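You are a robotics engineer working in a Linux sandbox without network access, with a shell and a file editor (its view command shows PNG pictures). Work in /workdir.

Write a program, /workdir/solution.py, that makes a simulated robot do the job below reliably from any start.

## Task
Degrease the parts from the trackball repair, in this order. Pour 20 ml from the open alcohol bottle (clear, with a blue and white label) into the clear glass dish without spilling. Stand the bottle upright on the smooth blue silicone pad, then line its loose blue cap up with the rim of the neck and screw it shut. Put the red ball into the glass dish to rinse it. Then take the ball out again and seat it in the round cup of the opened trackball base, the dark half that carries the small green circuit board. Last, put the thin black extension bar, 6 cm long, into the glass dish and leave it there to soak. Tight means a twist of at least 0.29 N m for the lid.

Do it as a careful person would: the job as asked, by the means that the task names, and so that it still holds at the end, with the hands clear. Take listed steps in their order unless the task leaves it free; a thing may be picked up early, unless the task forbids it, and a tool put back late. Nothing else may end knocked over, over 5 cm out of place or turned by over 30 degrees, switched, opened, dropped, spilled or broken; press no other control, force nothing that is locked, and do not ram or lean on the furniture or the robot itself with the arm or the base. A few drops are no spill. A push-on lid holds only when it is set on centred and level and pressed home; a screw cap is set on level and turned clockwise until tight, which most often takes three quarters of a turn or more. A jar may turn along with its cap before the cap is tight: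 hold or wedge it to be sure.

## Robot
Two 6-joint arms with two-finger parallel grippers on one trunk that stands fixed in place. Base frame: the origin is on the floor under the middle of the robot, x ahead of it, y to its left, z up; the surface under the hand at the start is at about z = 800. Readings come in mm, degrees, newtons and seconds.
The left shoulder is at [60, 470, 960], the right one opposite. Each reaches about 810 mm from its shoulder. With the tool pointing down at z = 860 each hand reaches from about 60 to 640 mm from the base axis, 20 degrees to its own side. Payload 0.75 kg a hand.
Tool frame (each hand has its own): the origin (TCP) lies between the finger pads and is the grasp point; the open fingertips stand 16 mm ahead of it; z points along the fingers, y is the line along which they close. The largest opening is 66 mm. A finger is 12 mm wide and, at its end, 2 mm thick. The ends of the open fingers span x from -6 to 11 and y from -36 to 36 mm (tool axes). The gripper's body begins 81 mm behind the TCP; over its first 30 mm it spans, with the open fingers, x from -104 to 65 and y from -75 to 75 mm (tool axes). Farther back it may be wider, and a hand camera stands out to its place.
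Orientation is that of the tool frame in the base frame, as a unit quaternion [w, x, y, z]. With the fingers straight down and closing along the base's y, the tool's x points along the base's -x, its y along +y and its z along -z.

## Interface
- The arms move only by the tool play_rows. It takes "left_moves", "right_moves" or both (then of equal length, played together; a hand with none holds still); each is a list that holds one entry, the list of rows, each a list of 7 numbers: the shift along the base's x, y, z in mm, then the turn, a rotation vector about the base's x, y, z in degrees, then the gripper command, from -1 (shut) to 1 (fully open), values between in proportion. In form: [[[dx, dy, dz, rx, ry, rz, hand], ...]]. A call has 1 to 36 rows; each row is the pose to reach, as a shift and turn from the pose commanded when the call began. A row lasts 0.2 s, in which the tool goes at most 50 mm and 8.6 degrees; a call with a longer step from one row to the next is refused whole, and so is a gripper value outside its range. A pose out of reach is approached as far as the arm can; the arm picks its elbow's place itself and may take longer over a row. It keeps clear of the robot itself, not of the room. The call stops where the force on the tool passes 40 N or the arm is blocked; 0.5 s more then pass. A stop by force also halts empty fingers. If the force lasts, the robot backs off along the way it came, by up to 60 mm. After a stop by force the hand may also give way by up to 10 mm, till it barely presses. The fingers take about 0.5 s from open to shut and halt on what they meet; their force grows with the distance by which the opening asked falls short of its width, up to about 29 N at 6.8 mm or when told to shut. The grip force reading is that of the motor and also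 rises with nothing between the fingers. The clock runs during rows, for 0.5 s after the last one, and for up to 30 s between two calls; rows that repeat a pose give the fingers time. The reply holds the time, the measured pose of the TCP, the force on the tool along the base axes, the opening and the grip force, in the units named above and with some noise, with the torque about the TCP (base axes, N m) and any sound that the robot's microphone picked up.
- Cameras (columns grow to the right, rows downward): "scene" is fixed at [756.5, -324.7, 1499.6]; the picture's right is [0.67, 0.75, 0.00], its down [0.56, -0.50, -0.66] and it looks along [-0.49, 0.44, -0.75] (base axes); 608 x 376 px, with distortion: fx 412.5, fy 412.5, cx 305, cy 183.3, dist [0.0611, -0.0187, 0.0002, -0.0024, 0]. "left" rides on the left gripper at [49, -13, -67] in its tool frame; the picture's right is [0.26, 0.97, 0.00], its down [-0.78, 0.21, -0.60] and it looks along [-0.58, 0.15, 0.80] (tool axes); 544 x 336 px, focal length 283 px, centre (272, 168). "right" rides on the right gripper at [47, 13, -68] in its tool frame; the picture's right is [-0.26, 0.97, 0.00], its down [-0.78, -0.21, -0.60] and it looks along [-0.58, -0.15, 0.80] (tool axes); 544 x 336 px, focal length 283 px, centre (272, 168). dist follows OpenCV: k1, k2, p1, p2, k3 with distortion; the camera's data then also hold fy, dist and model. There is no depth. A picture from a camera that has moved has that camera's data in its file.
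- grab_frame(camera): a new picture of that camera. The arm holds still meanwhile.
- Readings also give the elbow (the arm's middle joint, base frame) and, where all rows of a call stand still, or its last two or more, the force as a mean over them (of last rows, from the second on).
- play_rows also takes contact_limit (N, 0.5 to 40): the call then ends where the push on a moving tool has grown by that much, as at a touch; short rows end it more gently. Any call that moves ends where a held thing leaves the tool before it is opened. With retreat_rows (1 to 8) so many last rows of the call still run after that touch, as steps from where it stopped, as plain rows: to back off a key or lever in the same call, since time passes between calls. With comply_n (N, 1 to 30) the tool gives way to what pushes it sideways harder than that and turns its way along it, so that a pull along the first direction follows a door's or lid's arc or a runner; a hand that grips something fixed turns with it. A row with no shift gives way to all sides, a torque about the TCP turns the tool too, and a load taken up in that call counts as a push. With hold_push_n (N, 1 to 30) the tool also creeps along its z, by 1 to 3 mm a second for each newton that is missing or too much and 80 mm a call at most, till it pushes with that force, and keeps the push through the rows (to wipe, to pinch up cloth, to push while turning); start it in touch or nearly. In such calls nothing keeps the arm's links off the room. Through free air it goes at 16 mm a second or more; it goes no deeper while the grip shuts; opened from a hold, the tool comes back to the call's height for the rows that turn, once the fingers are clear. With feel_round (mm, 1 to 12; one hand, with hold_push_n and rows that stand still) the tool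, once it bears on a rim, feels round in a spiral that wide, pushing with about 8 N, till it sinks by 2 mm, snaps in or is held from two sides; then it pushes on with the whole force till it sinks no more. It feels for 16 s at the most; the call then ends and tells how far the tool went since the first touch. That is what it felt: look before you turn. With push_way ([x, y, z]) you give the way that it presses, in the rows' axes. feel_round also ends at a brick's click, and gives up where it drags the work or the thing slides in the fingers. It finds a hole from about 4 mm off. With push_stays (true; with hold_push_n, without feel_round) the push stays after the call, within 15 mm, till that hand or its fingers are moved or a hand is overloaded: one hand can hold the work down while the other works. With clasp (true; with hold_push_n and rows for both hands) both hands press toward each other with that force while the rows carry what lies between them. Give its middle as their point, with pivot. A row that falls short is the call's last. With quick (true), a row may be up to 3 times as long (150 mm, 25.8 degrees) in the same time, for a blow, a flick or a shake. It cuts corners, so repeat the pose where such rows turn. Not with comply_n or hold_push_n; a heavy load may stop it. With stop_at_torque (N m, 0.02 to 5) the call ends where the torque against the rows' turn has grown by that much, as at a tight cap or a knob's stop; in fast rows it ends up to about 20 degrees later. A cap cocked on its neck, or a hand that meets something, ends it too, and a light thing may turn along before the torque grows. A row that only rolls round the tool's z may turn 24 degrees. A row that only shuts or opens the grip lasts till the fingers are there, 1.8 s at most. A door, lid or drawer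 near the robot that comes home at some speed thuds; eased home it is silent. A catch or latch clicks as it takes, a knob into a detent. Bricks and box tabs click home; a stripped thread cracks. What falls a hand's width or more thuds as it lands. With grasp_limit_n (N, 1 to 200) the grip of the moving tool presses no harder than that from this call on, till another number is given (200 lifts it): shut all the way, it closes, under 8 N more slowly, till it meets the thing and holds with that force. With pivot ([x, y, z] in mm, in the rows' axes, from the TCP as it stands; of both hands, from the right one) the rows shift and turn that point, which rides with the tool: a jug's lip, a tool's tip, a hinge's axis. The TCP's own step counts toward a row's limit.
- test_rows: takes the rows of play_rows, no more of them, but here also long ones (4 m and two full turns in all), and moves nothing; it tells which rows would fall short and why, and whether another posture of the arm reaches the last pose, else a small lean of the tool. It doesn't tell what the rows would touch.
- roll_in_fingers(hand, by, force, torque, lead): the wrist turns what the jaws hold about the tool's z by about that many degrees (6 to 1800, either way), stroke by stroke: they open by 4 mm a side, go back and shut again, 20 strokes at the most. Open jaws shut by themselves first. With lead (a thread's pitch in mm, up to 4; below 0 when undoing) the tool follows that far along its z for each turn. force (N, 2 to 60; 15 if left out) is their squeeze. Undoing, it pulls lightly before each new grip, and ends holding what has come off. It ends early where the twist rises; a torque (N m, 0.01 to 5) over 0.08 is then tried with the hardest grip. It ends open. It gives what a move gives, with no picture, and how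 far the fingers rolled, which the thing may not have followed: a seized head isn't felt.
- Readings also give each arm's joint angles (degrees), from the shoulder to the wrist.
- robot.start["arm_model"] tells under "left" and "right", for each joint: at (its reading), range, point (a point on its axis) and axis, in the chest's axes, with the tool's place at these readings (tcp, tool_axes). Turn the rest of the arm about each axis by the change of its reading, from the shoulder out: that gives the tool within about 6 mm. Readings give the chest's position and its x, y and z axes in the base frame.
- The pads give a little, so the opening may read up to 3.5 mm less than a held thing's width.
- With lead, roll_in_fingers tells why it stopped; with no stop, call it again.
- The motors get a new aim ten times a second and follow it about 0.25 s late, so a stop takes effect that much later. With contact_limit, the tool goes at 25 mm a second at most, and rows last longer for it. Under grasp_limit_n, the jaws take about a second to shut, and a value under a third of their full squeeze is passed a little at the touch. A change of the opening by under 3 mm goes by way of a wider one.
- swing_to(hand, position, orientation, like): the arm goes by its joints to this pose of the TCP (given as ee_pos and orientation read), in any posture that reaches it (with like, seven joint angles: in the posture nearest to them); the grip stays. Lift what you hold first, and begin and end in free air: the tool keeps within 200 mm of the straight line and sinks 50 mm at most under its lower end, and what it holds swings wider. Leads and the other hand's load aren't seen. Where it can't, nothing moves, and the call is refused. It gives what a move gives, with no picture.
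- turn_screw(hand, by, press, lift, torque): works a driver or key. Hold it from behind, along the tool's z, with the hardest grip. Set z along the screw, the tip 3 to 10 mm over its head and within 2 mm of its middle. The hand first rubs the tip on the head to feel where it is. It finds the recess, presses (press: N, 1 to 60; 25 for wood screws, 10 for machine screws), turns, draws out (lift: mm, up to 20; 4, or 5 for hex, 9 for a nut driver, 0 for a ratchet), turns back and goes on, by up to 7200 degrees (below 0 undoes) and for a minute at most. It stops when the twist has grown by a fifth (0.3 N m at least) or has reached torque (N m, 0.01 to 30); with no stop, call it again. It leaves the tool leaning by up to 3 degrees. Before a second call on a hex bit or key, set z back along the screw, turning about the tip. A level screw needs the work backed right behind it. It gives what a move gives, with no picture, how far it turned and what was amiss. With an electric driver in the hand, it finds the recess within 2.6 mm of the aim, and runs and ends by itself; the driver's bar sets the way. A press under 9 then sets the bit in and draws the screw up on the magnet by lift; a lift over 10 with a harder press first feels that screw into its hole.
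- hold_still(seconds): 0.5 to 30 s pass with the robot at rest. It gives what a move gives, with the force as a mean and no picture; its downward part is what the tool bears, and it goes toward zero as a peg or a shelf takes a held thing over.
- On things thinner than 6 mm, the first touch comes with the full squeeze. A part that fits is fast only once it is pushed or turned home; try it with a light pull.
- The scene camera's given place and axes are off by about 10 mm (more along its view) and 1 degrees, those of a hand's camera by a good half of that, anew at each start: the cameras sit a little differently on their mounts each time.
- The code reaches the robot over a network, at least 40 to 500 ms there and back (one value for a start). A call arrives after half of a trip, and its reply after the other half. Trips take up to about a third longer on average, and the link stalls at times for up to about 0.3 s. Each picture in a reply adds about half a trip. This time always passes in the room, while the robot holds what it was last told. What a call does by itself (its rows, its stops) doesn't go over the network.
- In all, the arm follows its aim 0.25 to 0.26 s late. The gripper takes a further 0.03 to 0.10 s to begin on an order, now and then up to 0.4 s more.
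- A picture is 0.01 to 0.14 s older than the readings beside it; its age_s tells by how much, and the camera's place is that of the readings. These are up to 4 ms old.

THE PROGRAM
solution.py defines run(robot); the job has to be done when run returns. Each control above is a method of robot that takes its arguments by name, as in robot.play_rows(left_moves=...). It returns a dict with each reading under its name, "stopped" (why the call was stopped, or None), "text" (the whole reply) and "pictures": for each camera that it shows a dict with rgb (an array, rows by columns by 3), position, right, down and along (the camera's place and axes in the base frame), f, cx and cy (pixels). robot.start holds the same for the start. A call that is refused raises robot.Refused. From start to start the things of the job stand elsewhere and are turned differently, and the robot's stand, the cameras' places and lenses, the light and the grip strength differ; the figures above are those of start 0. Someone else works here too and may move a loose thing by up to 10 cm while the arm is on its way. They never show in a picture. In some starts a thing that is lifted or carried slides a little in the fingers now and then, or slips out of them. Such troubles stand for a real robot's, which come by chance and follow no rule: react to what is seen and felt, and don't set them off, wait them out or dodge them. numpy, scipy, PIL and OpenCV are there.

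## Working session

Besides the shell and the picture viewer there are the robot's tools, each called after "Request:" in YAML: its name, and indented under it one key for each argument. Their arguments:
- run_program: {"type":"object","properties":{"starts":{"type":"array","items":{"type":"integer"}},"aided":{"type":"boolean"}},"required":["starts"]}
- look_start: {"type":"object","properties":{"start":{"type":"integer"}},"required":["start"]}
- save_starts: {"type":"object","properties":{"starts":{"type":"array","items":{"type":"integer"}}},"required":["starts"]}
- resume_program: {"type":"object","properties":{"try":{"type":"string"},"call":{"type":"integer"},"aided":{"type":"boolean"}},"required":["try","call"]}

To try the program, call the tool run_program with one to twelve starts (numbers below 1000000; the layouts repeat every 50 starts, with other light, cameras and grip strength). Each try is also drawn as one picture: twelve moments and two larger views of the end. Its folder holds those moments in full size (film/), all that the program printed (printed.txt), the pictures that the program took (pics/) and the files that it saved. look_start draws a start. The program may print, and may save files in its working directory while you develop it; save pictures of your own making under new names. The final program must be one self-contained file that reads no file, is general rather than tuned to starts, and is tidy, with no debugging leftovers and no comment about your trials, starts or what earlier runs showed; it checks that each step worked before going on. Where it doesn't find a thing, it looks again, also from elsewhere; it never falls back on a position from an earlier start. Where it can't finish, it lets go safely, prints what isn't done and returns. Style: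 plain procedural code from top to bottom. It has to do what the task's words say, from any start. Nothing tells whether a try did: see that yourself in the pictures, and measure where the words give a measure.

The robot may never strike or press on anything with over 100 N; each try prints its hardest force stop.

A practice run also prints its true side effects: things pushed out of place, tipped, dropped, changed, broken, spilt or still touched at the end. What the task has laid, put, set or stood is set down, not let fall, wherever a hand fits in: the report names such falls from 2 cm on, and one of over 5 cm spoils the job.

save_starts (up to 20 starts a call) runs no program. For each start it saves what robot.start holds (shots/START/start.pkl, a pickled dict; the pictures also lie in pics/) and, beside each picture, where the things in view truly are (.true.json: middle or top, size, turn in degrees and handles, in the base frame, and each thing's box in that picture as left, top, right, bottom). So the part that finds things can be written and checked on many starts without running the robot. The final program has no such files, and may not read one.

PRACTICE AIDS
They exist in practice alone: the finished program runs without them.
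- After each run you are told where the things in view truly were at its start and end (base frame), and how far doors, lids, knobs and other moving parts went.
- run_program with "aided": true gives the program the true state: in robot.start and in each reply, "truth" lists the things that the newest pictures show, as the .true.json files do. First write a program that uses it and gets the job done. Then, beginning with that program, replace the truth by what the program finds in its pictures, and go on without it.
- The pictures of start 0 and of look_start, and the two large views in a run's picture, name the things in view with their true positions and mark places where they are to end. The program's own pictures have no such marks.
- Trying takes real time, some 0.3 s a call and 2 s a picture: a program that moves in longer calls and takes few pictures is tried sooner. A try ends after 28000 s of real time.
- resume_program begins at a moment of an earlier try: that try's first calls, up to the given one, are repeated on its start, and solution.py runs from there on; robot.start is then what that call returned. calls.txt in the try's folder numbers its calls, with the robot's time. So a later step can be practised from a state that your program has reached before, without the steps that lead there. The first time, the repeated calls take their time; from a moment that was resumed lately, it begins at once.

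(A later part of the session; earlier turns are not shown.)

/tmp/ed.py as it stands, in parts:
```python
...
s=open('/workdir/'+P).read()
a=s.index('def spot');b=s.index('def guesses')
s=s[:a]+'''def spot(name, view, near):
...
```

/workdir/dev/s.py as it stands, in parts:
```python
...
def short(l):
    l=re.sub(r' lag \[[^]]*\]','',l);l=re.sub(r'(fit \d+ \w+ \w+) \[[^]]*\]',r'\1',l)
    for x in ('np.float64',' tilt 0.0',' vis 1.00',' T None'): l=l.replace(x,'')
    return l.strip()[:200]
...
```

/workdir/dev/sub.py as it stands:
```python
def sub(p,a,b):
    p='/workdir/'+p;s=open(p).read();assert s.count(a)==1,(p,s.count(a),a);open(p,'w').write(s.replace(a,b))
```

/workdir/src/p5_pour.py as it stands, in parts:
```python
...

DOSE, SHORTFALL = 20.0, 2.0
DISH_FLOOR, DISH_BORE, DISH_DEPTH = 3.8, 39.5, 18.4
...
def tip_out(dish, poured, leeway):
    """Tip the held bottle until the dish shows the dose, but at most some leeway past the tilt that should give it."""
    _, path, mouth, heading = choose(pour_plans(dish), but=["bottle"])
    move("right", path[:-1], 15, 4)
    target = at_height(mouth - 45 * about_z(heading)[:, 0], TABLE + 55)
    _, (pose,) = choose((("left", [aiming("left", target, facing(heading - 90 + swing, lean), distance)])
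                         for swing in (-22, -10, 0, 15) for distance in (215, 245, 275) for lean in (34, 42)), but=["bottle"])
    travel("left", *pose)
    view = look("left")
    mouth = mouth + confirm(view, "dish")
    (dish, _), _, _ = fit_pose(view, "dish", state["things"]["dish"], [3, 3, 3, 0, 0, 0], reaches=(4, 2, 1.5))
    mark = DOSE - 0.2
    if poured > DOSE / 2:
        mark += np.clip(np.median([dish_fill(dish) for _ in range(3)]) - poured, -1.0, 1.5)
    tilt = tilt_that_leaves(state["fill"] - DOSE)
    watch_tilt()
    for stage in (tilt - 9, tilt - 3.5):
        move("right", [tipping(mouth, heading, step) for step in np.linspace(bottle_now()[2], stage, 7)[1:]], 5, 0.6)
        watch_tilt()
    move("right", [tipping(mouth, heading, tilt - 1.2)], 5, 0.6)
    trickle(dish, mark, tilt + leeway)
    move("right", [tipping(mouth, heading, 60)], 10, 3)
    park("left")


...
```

Request:
run_program:
  starts: [79,84,88,53,57,61]
  aided: true

```text
start 79: the program ran to its end; ended at 674 s after 347 calls; force stops 0; side effects: none; picture: runs/028_start79/film.png
truly, at the start (base frame, mm): alcohol bottle middle [279.0, 3.0, 854.0], turned 153.0 degrees; glass dish middle [392.0, -69.0, 811.0], turned -87.0 degrees; blue silicone pad top [420.0, 150.0, 803.0], turned -90.0 degrees; red trackball ball middle [500.0, -190.0, 824.0], turned -90.0 degrees; trackball's ball cup top [591.0, 45.0, 807.0], turned -90.0 degrees; black extension bar middle [558.0, -50.0, 807.0], turned -90.0 degrees; small white dish middle [500.0, -190.0, 810.0], turned -90.0 degrees; battery test button middle [512.0, -250.0, 819.0], slid to -0.0 (shut 0.0, open 2.0); lid middle [460.0, 20.0, 808.0], turned -90.0 degrees; blue silicone pad middle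 [420.0, 150.0, 801.0], turned -90.0 degrees; battery tester middle [550.0, -250.0, 816.0], turned -90.0 degrees; grey and purple screwdriver middle [645.0, -84.0, 814.0], turned 97.0 degrees; trackball base middle [614.0, 29.0, 814.0], turned -90.0 degrees; cooling fan rotor middle [560.0, -390.0, 810.0], turned to -0.0 degrees (shut 0.0, open 360.0); small cooling fan middle [560.0, -390.0, 809.0], turned -90.0 degrees; steel screw dish middle [665.0, -285.0, 809.0], turned -90.0 degrees
truly, at the end (base frame, mm): alcohol bottle middle [410.0, 125.0, 857.0], turned 155.0 degrees; glass dish middle [392.0, -69.0, 811.0], turned -87.0 degrees; blue silicone pad top [421.0, 150.0, 803.0], turned -90.0 degrees; red trackball ball middle [591.0, 45.0, 824.0], turned -54.0 degrees; trackball's ball cup top [591.0, 45.0, 807.0], turned -90.0 degrees; black extension bar middle [394.0, -69.0, 808.0], turned -69.0 degrees; lid middle [410.0, 125.0, 907.0], turned 9.0 degrees; battery test button middle [512.0, -250.0, 819.0], slid to -0.0 (shut 0.0, open 2.0); blue silicone pad middle [421.0, 150.0, 801.0], turned -90.0 degrees; cooling fan rotor middle [560.0, -390.0, 810.0], turned to -0.0 degrees (shut 0.0, open 360.0); small white dish middle [500.0, -190.0, 810.0], turned -90.0 degrees; small cooling fan middle [560.0, -390.0, 809.0], turned -90.0 degrees; battery tester middle [550.0, -250.0, 816.0], turned -90.0 degrees; battery charger middle [570.0, -530.0, 819.0], turned -90.0 degrees
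truly, parts that move: battery test button slides from 0 (shut) to 2 (open) mm: -0 at the start, -0 to -0 on the way, -0 at the end; cooling fan rotor turns from 0 (shut) to 360 (open) degrees: -0 at the start, -0 to -0 on the way, -0 at the end; crocodile clip jaw turns from 0 (shut) to 24 (open) degrees: -0 at the start, -0 to -0 on the way, -0 at the end; scroll wheel turns from 0 (shut) to 360 (open) degrees: 0 at the start, 0 to 0 on the way, 0 at the end; battery tester contact slides from 0 (shut) to 3 (open) mm: -0 at the start, -0 to -0 on the way, -0 at the end; button board screw turns from 0 (shut) to 360 (open) degrees: 360 at the start, 360 to 360 on the way, 360 at the end; red tactile button slides from 0 (shut) to 0 (open) mm: -0 at the start, -0 to -0 on the way, -0 at the end; near board screw turns from 0 (shut) to 360 (open) degrees: 360 at the start, 360 to 360 on the way, 360 at the end
Poured 20.0 ml.
The job is done.

start 84: the program ran to its end; ended at 685 s after 350 calls; force stops 0; side effects: none; picture: runs/028_start84/film.png
truly, at the start (base frame, mm): alcohol bottle middle [399.0, -18.0, 854.0], turned 10.0 degrees; glass dish middle [347.0, -185.0, 811.0], turned -89.0 degrees; blue silicone pad top [420.0, 100.0, 803.0], turned -90.0 degrees; red trackball ball middle [500.0, -240.0, 824.0], turned -90.0 degrees; trackball's ball cup top [591.0, -5.0, 807.0], turned -90.0 degrees; black extension bar middle [558.0, -100.0, 807.0], turned -90.0 degrees; blue silicone pad middle [420.0, 100.0, 801.0], turned -90.0 degrees; lid middle [460.0, -30.0, 808.0], turned -90.0 degrees; small white dish middle [500.0, -240.0, 810.0], turned -90.0 degrees; battery test button middle [512.0, -300.0, 819.0], slid to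 -0.0 (shut 0.0, open 2.0); battery tester middle [550.0, -300.0, 816.0], turned -90.0 degrees; trackball base middle [614.0, -21.0, 814.0], turned -90.0 degrees; green grid mat middle [651.0, 49.0, 801.0], turned -90.0 degrees; small cooling fan middle [560.0, -440.0, 809.0], turned -90.0 degrees; grey and purple screwdriver middle [645.0, -134.0, 814.0], turned 97.0 degrees; crocodile clip jaw middle [685.0, 97.0, 816.0], turned to -0.0 degrees (shut 0.0, open 24.0)
truly, at the end (base frame, mm): alcohol bottle middle [410.0, 91.0, 857.0], turned 13.0 degrees; glass dish middle [347.0, -185.0, 811.0], turned -89.0 degrees; blue silicone pad top [420.0, 100.0, 803.0], turned -90.0 degrees; red trackball ball middle [592.0, -5.0, 824.0], turned -64.0 degrees; trackball's ball cup top [592.0, -5.0, 807.0], turned -90.0 degrees; black extension bar middle [349.0, -185.0, 808.0], turned -76.0 degrees; lid middle [410.0, 91.0, 907.0], turned -6.0 degrees; battery test button middle [512.0, -300.0, 819.0], slid to -0.0 (shut 0.0, open 2.0); small white dish middle [500.0, -240.0, 810.0], turned -90.0 degrees; battery tester middle [550.0, -300.0, 816.0], turned -90.0 degrees; cooling fan rotor middle [560.0, -440.0, 810.0], turned to -0.0 degrees (shut 0.0, open 360.0); small cooling fan middle [560.0, -440.0, 809.0], turned -90.0 degrees; blue silicone pad middle [420.0, 100.0, 801.0], turned -90.0 degrees
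truly, parts that move: battery test button slides from 0 (shut) to 2 (open) mm: -0 at the start, -0 to -0 on the way, -0 at the end; crocodile clip jaw turns from 0 (shut) to 24 (open) degrees: -0 at the start, -0 to -0 on the way, -0 at the end; scroll wheel turns from 0 (shut) to 360 (open) degrees: 0 at the start, 0 to 0 on the way, 0 at the end; battery tester contact slides from 0 (shut) to 3 (open) mm: -0 at the start, -0 to -0 on the way, -0 at the end; cooling fan rotor turns from 0 (shut) to 360 (open) degrees: -0 at the start, -0 to -0 on the way, -0 at the end; button board screw turns from 0 (shut) to 360 (open) degrees: 360 at the start, 360 to 360 on the way, 360 at the end; near board screw turns from 0 (shut) to 360 (open) degrees: 360 at the start, 360 to 360 on the way, 360 at the end; red tactile button slides from 0 (shut) to 0 (open) mm: -0 at the start, -0 to -0 on the way, -0 at the end
Poured 21.9 ml.
The job is done.

start 88: the program ran to its end; ended at 674 s after 353 calls; force stops 0; side effects: none; picture: runs/028_start88/film.png
truly, at the start (base frame, mm): alcohol bottle middle [245.0, 67.0, 854.0], turned 147.0 degrees; glass dish middle [297.0, -116.0, 811.0], turned 116.0 degrees; blue silicone pad top [420.0, 150.0, 803.0], turned -90.0 degrees; red trackball ball middle [500.0, -190.0, 824.0], turned -90.0 degrees; trackball's ball cup top [591.0, 45.0, 807.0], turned -90.0 degrees; black extension bar middle [558.0, -50.0, 807.0], turned -90.0 degrees; blue silicone pad middle [420.0, 150.0, 801.0], turned -90.0 degrees; small white dish middle [500.0, -190.0, 810.0], turned -90.0 degrees; battery test button middle [512.0, -250.0, 819.0], slid to -0.0 (shut 0.0, open 2.0); lid middle [460.0, 20.0, 808.0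], turned -90.0 degrees; battery tester middle [550.0, -250.0, 816.0], turned -90.0 degrees; grey and purple screwdriver middle [645.0, -84.0, 814.0], turned 97.0 degrees; trackball base middle [614.0, 29.0, 814.0], turned -90.0 degrees; cooling fan rotor middle [560.0, -390.0, 810.0], turned to -0.0 degrees (shut 0.0, open 360.0); small cooling fan middle [560.0, -390.0, 809.0], turned -90.0 degrees; green grid mat middle [651.0, 99.0, 801.0], turned -90.0 degrees
truly, at the end (base frame, mm): alcohol bottle middle [405.0, 127.0, 857.0], turned 135.0 degrees; glass dish middle [300.0, -117.0, 811.0], turned 116.0 degrees; blue silicone pad top [420.0, 150.0, 803.0], turned -90.0 degrees; red trackball ball middle [592.0, 45.0, 824.0], turned -31.0 degrees; trackball's ball cup top [592.0, 45.0, 807.0], turned -90.0 degrees; black extension bar middle [299.0, -116.0, 808.0], turned -63.0 degrees; lid middle [405.0, 127.0, 907.0], turned 26.0 degrees; battery test button middle [512.0, -250.0, 819.0], slid to -0.0 (shut 0.0, open 2.0); blue silicone pad middle [420.0, 150.0, 801.0], turned -90.0 degrees; cooling fan rotor middle [560.0, -390.0, 810.0], turned to -0.0 degrees (shut 0.0, open 360.0); small cooling fan middle [560.0, -390.0, 809.0], turned -90.0 degrees; small white dish middle [500.0, -190.0, 810.0], turned -90.0 degrees; battery tester middle [550.0, -250.0, 816.0], turned -90.0 degrees; charge button middle [540.0, -550.0, 825.0], slid to -0.0 (shut 0.0, open 2.0); battery charger middle [570.0, -530.0, 819.0], turned -90.0 degrees
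truly, parts that move: battery test button slides from 0 (shut) to 2 (open) mm: -0 at the start, -0 to -0 on the way, -0 at the end; cooling fan rotor turns from 0 (shut) to 360 (open) degrees: -0 at the start, -0 to -0 on the way, -0 at the end; charge button slides from 0 (shut) to 2 (open) mm: -0 at the start, -0 to -0 on the way, -0 at the end; crocodile clip jaw turns from 0 (shut) to 24 (open) degrees: -0 at the start, -0 to -0 on the way, -0 at the end; scroll wheel turns from 0 (shut) to 360 (open) degrees: 0 at the start, 0 to 0 on the way, 0 at the end; battery tester contact slides from 0 (shut) to 3 (open) mm: -0 at the start, -0 to -0 on the way, -0 at the end; button board screw turns from 0 (shut) to 360 (open) degrees: 360 at the start, 360 to 360 on the way, 360 at the end; red tactile button slides from 0 (shut) to 0 (open) mm: -0 at the start, -0 to -0 on the way, -0 at the end
Poured 20.5 ml.
The job is done.

start 53: the program ran to its end; ended at 729 s after 357 calls; force stops 0; side effects: none; picture: runs/028_start53/film.png
truly, at the start (base frame, mm): alcohol bottle middle [254.0, 117.0, 854.0], turned -110.0 degrees; glass dish middle [391.0, -109.0, 811.0], turned 12.0 degrees; blue silicone pad top [420.0, 200.0, 803.0], turned -90.0 degrees; red trackball ball middle [500.0, -140.0, 824.0], turned -90.0 degrees; trackball's ball cup top [591.0, 95.0, 807.0], turned -90.0 degrees; black extension bar middle [558.0, 0.0, 807.0], turned -90.0 degrees; blue silicone pad middle [420.0, 200.0, 801.0], turned -90.0 degrees; lid middle [460.0, 70.0, 808.0], turned -90.0 degrees; small white dish middle [500.0, -140.0, 810.0], turned -90.0 degrees; battery test button middle [512.0, -200.0, 819.0], slid to -0.0 (shut 0.0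, open 2.0); battery tester middle [550.0, -200.0, 816.0], turned -90.0 degrees; trackball base middle [614.0, 79.0, 814.0], turned -90.0 degrees; grey and purple screwdriver middle [645.0, -34.0, 814.0], turned 97.0 degrees; small cooling fan middle [560.0, -340.0, 809.0], turned -90.0 degrees; green grid mat middle [651.0, 149.0, 801.0], turned -90.0 degrees; steel screw dish middle [665.0, -235.0, 809.0], turned -90.0 degrees
truly, at the end (base frame, mm): alcohol bottle middle [406.0, 175.0, 857.0], turned -130.0 degrees; glass dish middle [392.0, -108.0, 811.0], turned 12.0 degrees; blue silicone pad top [420.0, 200.0, 803.0], turned -90.0 degrees; red trackball ball middle [593.0, 99.0, 824.0], turned -41.0 degrees; trackball's ball cup top [593.0, 99.0, 807.0], turned -92.0 degrees; black extension bar middle [389.0, -110.0, 808.0], turned -73.0 degrees; lid middle [406.0, 175.0, 907.0], turned 24.0 degrees; blue silicone pad middle [420.0, 200.0, 801.0], turned -90.0 degrees; battery test button middle [512.0, -200.0, 819.0], slid to -0.0 (shut 0.0, open 2.0); cooling fan rotor middle [560.0, -340.0, 810.0], turned to -0.0 degrees (shut 0.0, open 360.0); small cooling fan middle [560.0, -340.0, 809.0], turned -90.0 degrees; battery charger middle [570.0, -480.0, 819.0], turned -90.0 degrees; rechargeable battery middle [516.0, -600.0, 811.0], turned -90.0 degrees; small white dish middle [500.0, -140.0, 810.0], turned -90.0 degrees; battery tester middle [550.0, -200.0, 816.0], turned -90.0 degrees
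truly, parts that move: battery test button slides from 0 (shut) to 2 (open) mm: -0 at the start, -0 to -0 on the way, -0 at the end; crocodile clip jaw turns from 0 (shut) to 24 (open) degrees: -0 at the start, -0 to -0 on the way, -0 at the end; scroll wheel turns from 0 (shut) to 360 (open) degrees: 0 at the start, 0 to 0 on the way, 0 at the end; battery tester contact slides from 0 (shut) to 3 (open) mm: -0 at the start, -0 to -0 on the way, -0 at the end; cooling fan rotor turns from 0 (shut) to 360 (open) degrees: -0 at the start, -0 to -0 on the way, -0 at the end; button board screw turns from 0 (shut) to 360 (open) degrees: 360 at the start, 360 to 360 on the way, 360 at the end; red tactile button slides from 0 (shut) to 0 (open) mm: -0 at the start, -0 to -0 on the way, -0 at the end
Poured 20.8 ml.
The job is done.

start 57: the program ran to its end; ended at 652 s after 352 calls; force stops 0; side effects: none; picture: runs/028_start57/film.png
truly, at the start (base frame, mm): alcohol bottle middle [297.0, -11.0, 854.0], turned -60.0 degrees; glass dish middle [352.0, -186.0, 811.0], turned -24.0 degrees; blue silicone pad top [420.0, 100.0, 803.0], turned -90.0 degrees; red trackball ball middle [500.0, -240.0, 824.0], turned -90.0 degrees; trackball's ball cup top [591.0, -5.0, 807.0], turned -90.0 degrees; black extension bar middle [558.0, -100.0, 807.0], turned -90.0 degrees; battery test button middle [512.0, -300.0, 819.0], slid to -0.0 (shut 0.0, open 2.0); small white dish middle [500.0, -240.0, 810.0], turned -90.0 degrees; blue silicone pad middle [420.0, 100.0, 801.0], turned -90.0 degrees; battery tester contact middle [548.0, -300.0, 828.0], slid to -0.0 (shut 0.0, open 3.0); battery tester middle [550.0, -300.0, 816.0], turned -90.0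 degrees; lid middle [460.0, -30.0, 808.0], turned -90.0 degrees; cooling fan rotor middle [560.0, -440.0, 810.0], turned to -0.0 degrees (shut 0.0, open 360.0); small cooling fan middle [560.0, -440.0, 809.0], turned -90.0 degrees; grey and purple screwdriver middle [645.0, -134.0, 814.0], turned 97.0 degrees; steel screw dish middle [665.0, -335.0, 809.0], turned -90.0 degrees
truly, at the end (base frame, mm): alcohol bottle middle [415.0, 91.0, 857.0], turned -66.0 degrees; glass dish middle [350.0, -183.0, 811.0], turned -24.0 degrees; blue silicone pad top [420.0, 100.0, 803.0], turned -90.0 degrees; red trackball ball middle [586.0, -1.0, 824.0], turned -67.0 degrees; trackball's ball cup top [586.0, -1.0, 807.0], turned -90.0 degrees; black extension bar middle [346.0, -185.0, 808.0], turned -76.0 degrees; lid middle [415.0, 91.0, 907.0], turned -4.0 degrees; battery test button middle [512.0, -300.0, 819.0], slid to -0.0 (shut 0.0, open 2.0); small white dish middle [500.0, -240.0, 810.0], turned -90.0 degrees; battery tester middle [550.0, -300.0, 816.0], turned -90.0 degrees; cooling fan rotor middle [560.0, -440.0, 810.0], turned to -0.0 degrees (shut 0.0, open 360.0); small cooling fan middle [560.0, -440.0, 809.0], turned -90.0 degrees; blue silicone pad middle [420.0, 100.0, 801.0], turned -90.0 degrees; charge button middle [540.0, -600.0, 825.0], slid to -0.0 (shut 0.0, open 2.0)
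truly, parts that move: battery test button slides from 0 (shut) to 2 (open) mm: -0 at the start, -0 to -0 on the way, -0 at the end; battery tester contact slides from 0 (shut) to 3 (open) mm: -0 at the start, -0 to -0 on the way, -0 at the end; cooling fan rotor turns from 0 (shut) to 360 (open) degrees: -0 at the start, -0 to -0 on the way, -0 at the end; crocodile clip jaw turns from 0 (shut) to 24 (open) degrees: -0 at the start, -0 to -0 on the way, -0 at the end; charge button slides from 0 (shut) to 2 (open) mm: -0 at the start, -0 to -0 on the way, -0 at the end; scroll wheel turns from 0 (shut) to 360 (open) degrees: 0 at the start, 0 to 0 on the way, 0 at the end; near board screw turns from 0 (shut) to 360 (open) degrees: 360 at the start, 360 to 360 on the way, 360 at the end; button board screw turns from 0 (shut) to 360 (open) degrees: 360 at the start, 360 to 360 on the way, 360 at the end
Poured 21.3 ml.
The job is done.

start 61: the program ran to its end; ended at 685 s after 358 calls; force stops 0; side effects: none; picture: runs/028_start61/film.png
truly, at the start (base frame, mm): alcohol bottle middle [304.0, 108.0, 854.0], turned 137.0 degrees; glass dish middle [361.0, -143.0, 811.0], turned 115.0 degrees; blue silicone pad top [420.0, 150.0, 803.0], turned -90.0 degrees; red trackball ball middle [500.0, -190.0, 824.0], turned -90.0 degrees; trackball's ball cup top [591.0, 45.0, 807.0], turned -90.0 degrees; black extension bar middle [558.0, -50.0, 807.0], turned -90.0 degrees; blue silicone pad middle [420.0, 150.0, 801.0], turned -90.0 degrees; lid middle [460.0, 20.0, 808.0], turned -90.0 degrees; small white dish middle [500.0, -190.0, 810.0], turned -90.0 degrees; battery test button middle [512.0, -250.0, 819.0], slid to -0.0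 (shut 0.0, open 2.0); battery tester contact middle [548.0, -250.0, 828.0], slid to -0.0 (shut 0.0, open 3.0); battery tester middle [550.0, -250.0, 816.0], turned -90.0 degrees; trackball base middle [614.0, 29.0, 814.0], turned -90.0 degrees; green grid mat middle [651.0, 99.0, 801.0], turned -90.0 degrees; small nut socket middle [685.0, 178.0, 815.0], turned -90.0 degrees; crocodile clip jaw middle [685.0, 147.0, 816.0], turned to -0.0 degrees (shut 0.0, open 24.0)
truly, at the end (base frame, mm): alcohol bottle middle [404.0, 126.0, 857.0], turned 129.0 degrees; glass dish middle [361.0, -143.0, 811.0], turned 115.0 degrees; blue silicone pad top [420.0, 150.0, 803.0], turned -90.0 degrees; red trackball ball middle [591.0, 45.0, 824.0], turned -49.0 degrees; trackball's ball cup top [591.0, 45.0, 807.0], turned -90.0 degrees; black extension bar middle [362.0, -139.0, 808.0], turned -72.0 degrees; lid middle [404.0, 126.0, 907.0], turned 5.0 degrees; battery test button middle [512.0, -250.0, 819.0], slid to -0.0 (shut 0.0, open 2.0); blue silicone pad middle [420.0, 150.0, 801.0], turned -90.0 degrees; cooling fan rotor middle [560.0, -390.0, 810.0], turned to -0.0 degrees (shut 0.0, open 360.0); battery tester contact middle [548.0, -250.0, 828.0], slid to -0.0 (shut 0.0, open 3.0); small cooling fan middle [560.0, -390.0, 809.0], turned -90.0 degrees; small white dish middle [500.0, -190.0, 810.0], turned -90.0 degrees; battery tester middle [550.0, -250.0, 816.0], turned -90.0 degrees; battery charger middle [570.0, -530.0, 819.0], turned -90.0 degrees
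truly, parts that move: battery test button slides from 0 (shut) to 2 (open) mm: -0 at the start, -0 to -0 on the way, -0 at the end; battery tester contact slides from 0 (shut) to 3 (open) mm: -0 at the start, -0 to -0 on the way, -0 at the end; crocodile clip jaw turns from 0 (shut) to 24 (open) degrees: -0 at the start, -0 to -0 on the way, -0 at the end; cooling fan rotor turns from 0 (shut) to 360 (open) degrees: -0 at the start, -0 to -0 on the way, -0 at the end; scroll wheel turns from 0 (shut) to 360 (open) degrees: 0 at the start, 0 to 0 on the way, 0 at the end; button board screw turns from 0 (shut) to 360 (open) degrees: 360 at the start, 360 to 360 on the way, 360 at the end; red tactile button slides from 0 (shut) to 0 (open) mm: -0 at the start, -0 to -0 on the way, -0 at the end; far board screw turns from 0 (shut) to 360 (open) degrees: 360 at the start, 360 to 360 on the way, 360 at the end
Poured 20.0 ml.
The job is done.
```

```bash
cd /workdir/dev && python3 s.py 028; cat > lv.sh <<'E'
#!/bin/bash
for d in /workdir/runs/$1*; do echo -n "== ${d##*start} "; grep -E "^< measure_fill|  level|^< watch" $d/out.txt | awk '{ if ($1=="level") printf "%s@%s ", $4,substr($6,2,3); else if ($2=="measure_fill") printf "FILL %.1f | ", $3; }'; echo; done
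E
chmod +x lv.sh; ./lv.sh 028
```

```text
== 028_start53 Poured 20.8 ml. The job is done.  79.56 kin 79.15
   moved: 304 carry trackball base [1 3 0]
== 028_start57 Poured 21.3 ml. The job is done.  79.21 kin 79.36
   moved: 302 carry trackball base [-5  4  0]; 338 carry glass dish [-1  4  0]
== 028_start61 Poured 20.0 ml. The job is done.  79.17 kin 79.04
== 028_start79 Poured 20.0 ml. The job is done.  78.93 kin 79.18
== 028_start84 Poured 21.9 ml. The job is done.  79.41 kin 79.54
== 028_start88 Poured 20.5 ml. The job is done.  79.19 kin 78.43
   moved: 339 carry glass dish [ 3 -1  0]
== 53 FILL 78.6 | 4.9@1.6 5.4@1.7 6.4@1.5 5.4@1.7 7.4@2.3 9.3@2.5 10.0@2.5 9.8@2.6 10.3@2.6 14.5@2.7 12.0@2.8 15.4@3.0 17.6@3.1 19.6@3.4 19.1@3.4 20.3@3.5 20.6@3.8 FILL 57.8 | 
== 57 FILL 78.6 | 0.0@1.7 3.4@1.6 0.0@1.7 5.4@1.7 6.9@1.9 12.3@2.2 11.8@2.2 14.0@2.3 11.3@2.3 14.2@2.8 14.7@2.8 15.7@3.1 15.7@3.1 15.9@3.3 16.2@3.4 17.2@3.7 16.7@3.7 18.6@4.1 20.3@4.1 22.1@4.2 FILL 57.2 | 
== 61 FILL 78.6 | 3.9@1.5 4.9@1.5 4.9@1.5 5.9@1.7 6.4@1.7 7.8@2.3 12.3@2.3 16.2@2.3 12.7@2.3 15.2@3.0 17.2@3.0 16.9@3.0 18.4@3.0 18.1@3.4 21.6@3.4 21.6@3.4 FILL 58.6 | 
== 79 FILL 78.6 | 0.0@1.2 8.8@1.5 8.3@1.9 9.8@1.9 9.3@2.1 12.3@2.1 12.7@2.4 13.2@2.4 14.5@2.7 17.2@2.8 18.4@3.0 17.2@3.0 17.9@3.4 18.6@3.4 19.1@3.4 22.1@3.7 21.6@3.7 FILL 58.6 | 
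== 84 FILL 78.8 | 0.0@1.5 8.8@1.5 11.0@1.5 8.8@2.0 7.8@2.0 11.8@2.0 11.3@2.6 13.7@2.6 15.2@2.6 15.7@2.6 16.7@2.9 16.7@2.9 18.6@3.3 19.6@3.3 21.1@3.3 20.1@3.8 FILL 56.9 | 
== 88 FILL 78.3 | 0.0@1.4 0.0@1.4 8.8@1.9 8.3@1.8 7.8@1.8 6.4@1.9 6.9@2.3 11.5@2.3 11.3@2.3 10.8@2.5 14.2@2.9 15.7@2.9 15.4@2.9 16.7@2.9 17.2@3.4 17.6@3.4 18.1@3.5 18.6@3.5 19.6@3.6 19.9@3.7 20.6@4.1 FILL 57.8 | 
```

View /workdir/runs/028_start84/film.png

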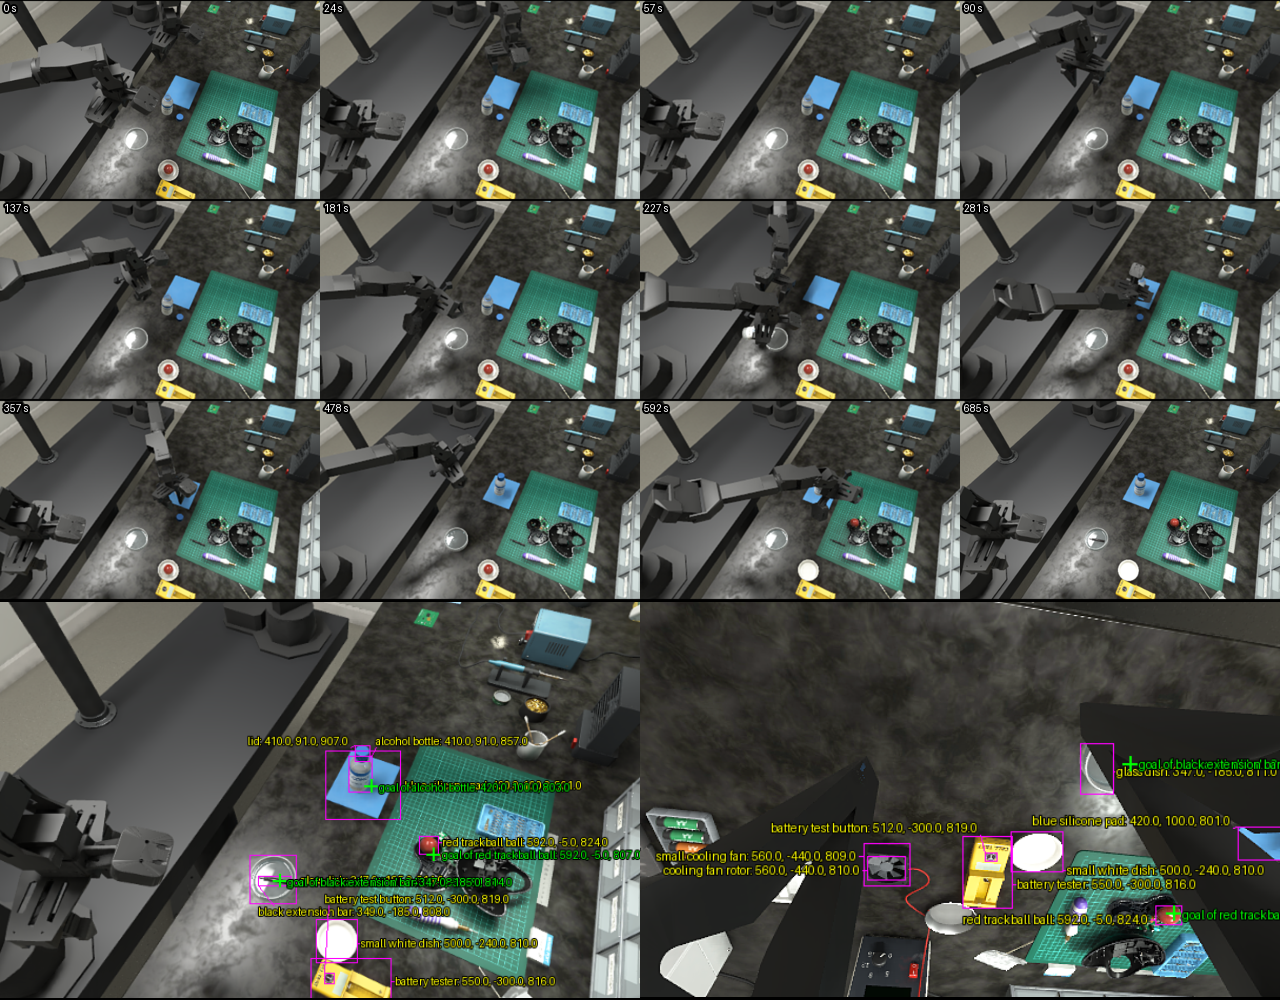

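```bash
cd /workdir/dev && python3 - <<'E'
from sub import sub
p='src/p5_pour.py'
sub(p,'mark = DOSE - 0.2','mark = DOSE - AFTERFLOW')
sub(p,'DOSE, SHORTFALL = 20.0, 2.0','DOSE, SHORTFALL, AFTERFLOW = 20.0, 2.0, 0.8')
E
for d in ../runs/02[78]*; do echo -n "${d##*start} "; grep "^< screw_stroke" $d/out.txt | awk '{printf "%s %s %s %s %s ... %s %s %s %s %s %s %s | ", $3,$4,$5,$6,$7,$(NF-14),$(NF-5),$(NF-4),$(NF-3),$(NF-2),$(NF-1),$NF}'; grep "^< cap_on" $d/out.txt | sed 's/np.float64//g; s/\(\.[0-9]\)[0-9]*/\1/g; s/< cap_on_bottle//'; done
```

```text
27 True 265 cap[405 126 907]/1/25.0 ... 0.05 0.38 0.44 0.49 0.55 0.38 0.00] |  ((95.8), (1.6))
28 True 262 cap[403 125 911]/0/28.0 ... 0.10 0.29 0.38 0.48 0.53 0.38 0.06] |  ((95.7), (2.0))
29 True 258 cap[408 125 907]/0/32.0 ... 0.11 0.22 0.32 0.40 0.52 0.26 -0.02] |  ((95.8), (1.6))
30 True 277 cap[406 124 907]/0/13.0 ... 0.12 0.34 0.43 0.47 0.57 0.34 0.04] |  ((95.8), (2.0))
31 True 271 cap[407 124 907]/0/21.0 ... 0.07 0.40 0.47 0.51 0.58 0.29 0.05] |  ((95.8), (1.9))
33 True 278 cap[405 127 907]/0/13.0 ... 0.05 0.33 0.35 0.45 0.53 0.33 0.06] |  ((95.6), (2.6))
34 True 270 cap[416 92 907]/0/-14.0 ... 0.06 0.44 0.41 0.43 0.46 0.18 0.02] |  ((95.7), (1.7))
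35 True 264 cap[406 122 914]/2/26.0 ... 0.07 0.40 0.44 0.49 0.56 0.45 0.02] |  ((95.6), (1.7))
36 True 278 cap[406 124 907]/0/12.0 ... 0.10 0.38 0.39 0.50 0.54 0.31 -0.01] |  ((95.8), (1.9))
53 True 268 cap[406 175 907]/0/24.0 ... 0.17 0.44 0.49 0.55 0.60 0.39 0.01] |  ((95.8), (1.0))
57 True 265 cap[416 92 908]/0/-3.0 ... 0.03 0.40 0.42 0.50 0.57 0.43 0.04] |  ((95.6), (2.4))
61 True 282 cap[403 127 907]/0/5.0 ... 0.11 0.35 0.42 0.42 0.56 0.38 0.01] |  ((95.7), (2.9))
79 True 282 cap[410 125 907]/0/9.0 ... 0.07 0.37 0.44 0.50 0.58 0.43 0.09] |  ((95.7), (1.9))
84 True 268 cap[411 92 907]/1/-6.0 ... 0.02 0.44 0.39 0.48 0.59 0.39 0.06] |  ((95.7), (2.4))
88 True 265 cap[405 127 907]/0/26.0 ... 0.07 0.39 0.42 0.50 0.56 0.37 0.00] |  ((95.6), (1.9))
```

```bash
cd /workdir && cat src/p[0-9]*.py > /tmp/final.py && (python3 -m pyflakes /tmp/final.py 2>&1 | head); awk 'length>120 {print FILENAME":"FNR": "$0}' src/p*.py | cut -c5-; python3 - <<'E'
import ast,re
s=open('/tmp/final.py').read();t=ast.parse(s)
names=[n.name for n in t.body if isinstance(n,(ast.FunctionDef,ast.ClassDef))]+[x.id for n in t.body if isinstance(n,ast.Assign) for tg in n.targets for x in ast.walk(tg) if isinstance(x,ast.Name)]
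print('unused',[n for n in names if len(re.findall(r'\b%s\b'%n,s))<2])
for fn in ast.walk(t):
    if isinstance(fn,ast.FunctionDef):
        st={x.id for x in ast.walk(fn) if isinstance(x,ast.Name) and isinstance(x.ctx,ast.Store)}|{a.arg for a in fn.args.args}
        ld={x.id for x in ast.walk(fn) if isinstance(x,ast.Name) and isinstance(x.ctx,ast.Load)}
        if st-ld-{'_'}: print(fn.name,st-ld-{'_'})
E
```

```text
python3.13: No module named pyflakes
p2_camera.py:196:     for step, reach, margin, tolerances in ((2.0, 36, 41, (30, 10, 4, 2)), (1.5, 10, 15, (4, 2, 1)), (1.0, 5, 9, (1, 0.7))):
p2_camera.py:197:         matches = match_grain([place_view(view, margin if view["camera"] in SIDES else 9) for view in views], step, reach)
p3_things.py:51: BAR = np.vstack([circle(r, k * z) for r, z in ((BAR_RADIUS, 24), (2.8, 30)) for k in (-1, 1)]) @ about_y(90) + BAR_RADIUS * UP
p3_things.py:52: BASE = spaced(np.c_[[38, 30, 21, 18, 10.5, -8.5, -18.5, -23.5, -24, -22, -17.5, -5, -1.5, 0, -2, -2, 0, 5, 10, 23, 33, 46, 60],
p3_things.py:56:           "dish": circle(DISH_RADIUS, DISH_HEIGHT), "pad": PAD, "cap": CAP, "ball": BALL, "base": BASE + 5 * UP, "bar": BAR}
p3_things.py:74:     return [(foot + heights[:, None] * UP, None) for foot in circle(radius, 0, heading_of(eye) + np.array([-flank, flank]))]
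p3_things.py:187:     best = np.argmax(np.where(free & (abs(steps) <= reach), change * (1 - 0.5 * (steps / reach)**2), -1)[:, 1:-1], 1) + 1
p4_hands.py:172:     move(side, [(place - 24 * axes[:, 2] + 4 * UP if name == "bottle" else place - 12 * axes[:, 2] + 14 * UP, axes)], 10)
p4_hands.py:232:     _, room = best_plan([(side, [(p, r) for p, r in low if p[2] > CARRY_HEIGHT - 10])], gap(side), [state["held"][side]["name"]])
p5_pour.py:105:     """The tool pose that tips the held bottle toward a heading, its mouth over a place, high enough to clear the dish."""
p5_pour.py:201:                          for swing in (-22, -10, 0, 15) for distance in (215, 245, 275) for lean in (34, 42)), but=["bottle"])
p6_cap.py:45:     (rim, axes), _, _ = fit_pose(mask_view(view, fingers), "cap", held_pose("left"), [3, 3, 3, 1, 5, 0], tool_pose("left")[1])
p6_cap.py:110:     side, (pose,) = choose(("right", [aiming("right", foot + 90 * UP, facing(bearing("right", foot) + swing, lean), 175)])
p7_parts.py:32:     options = [[best_plan(chore(side), GRIP_OPENING[name], [name], 14) for chore in chores] for side in ("right", "left")]
unused []
```

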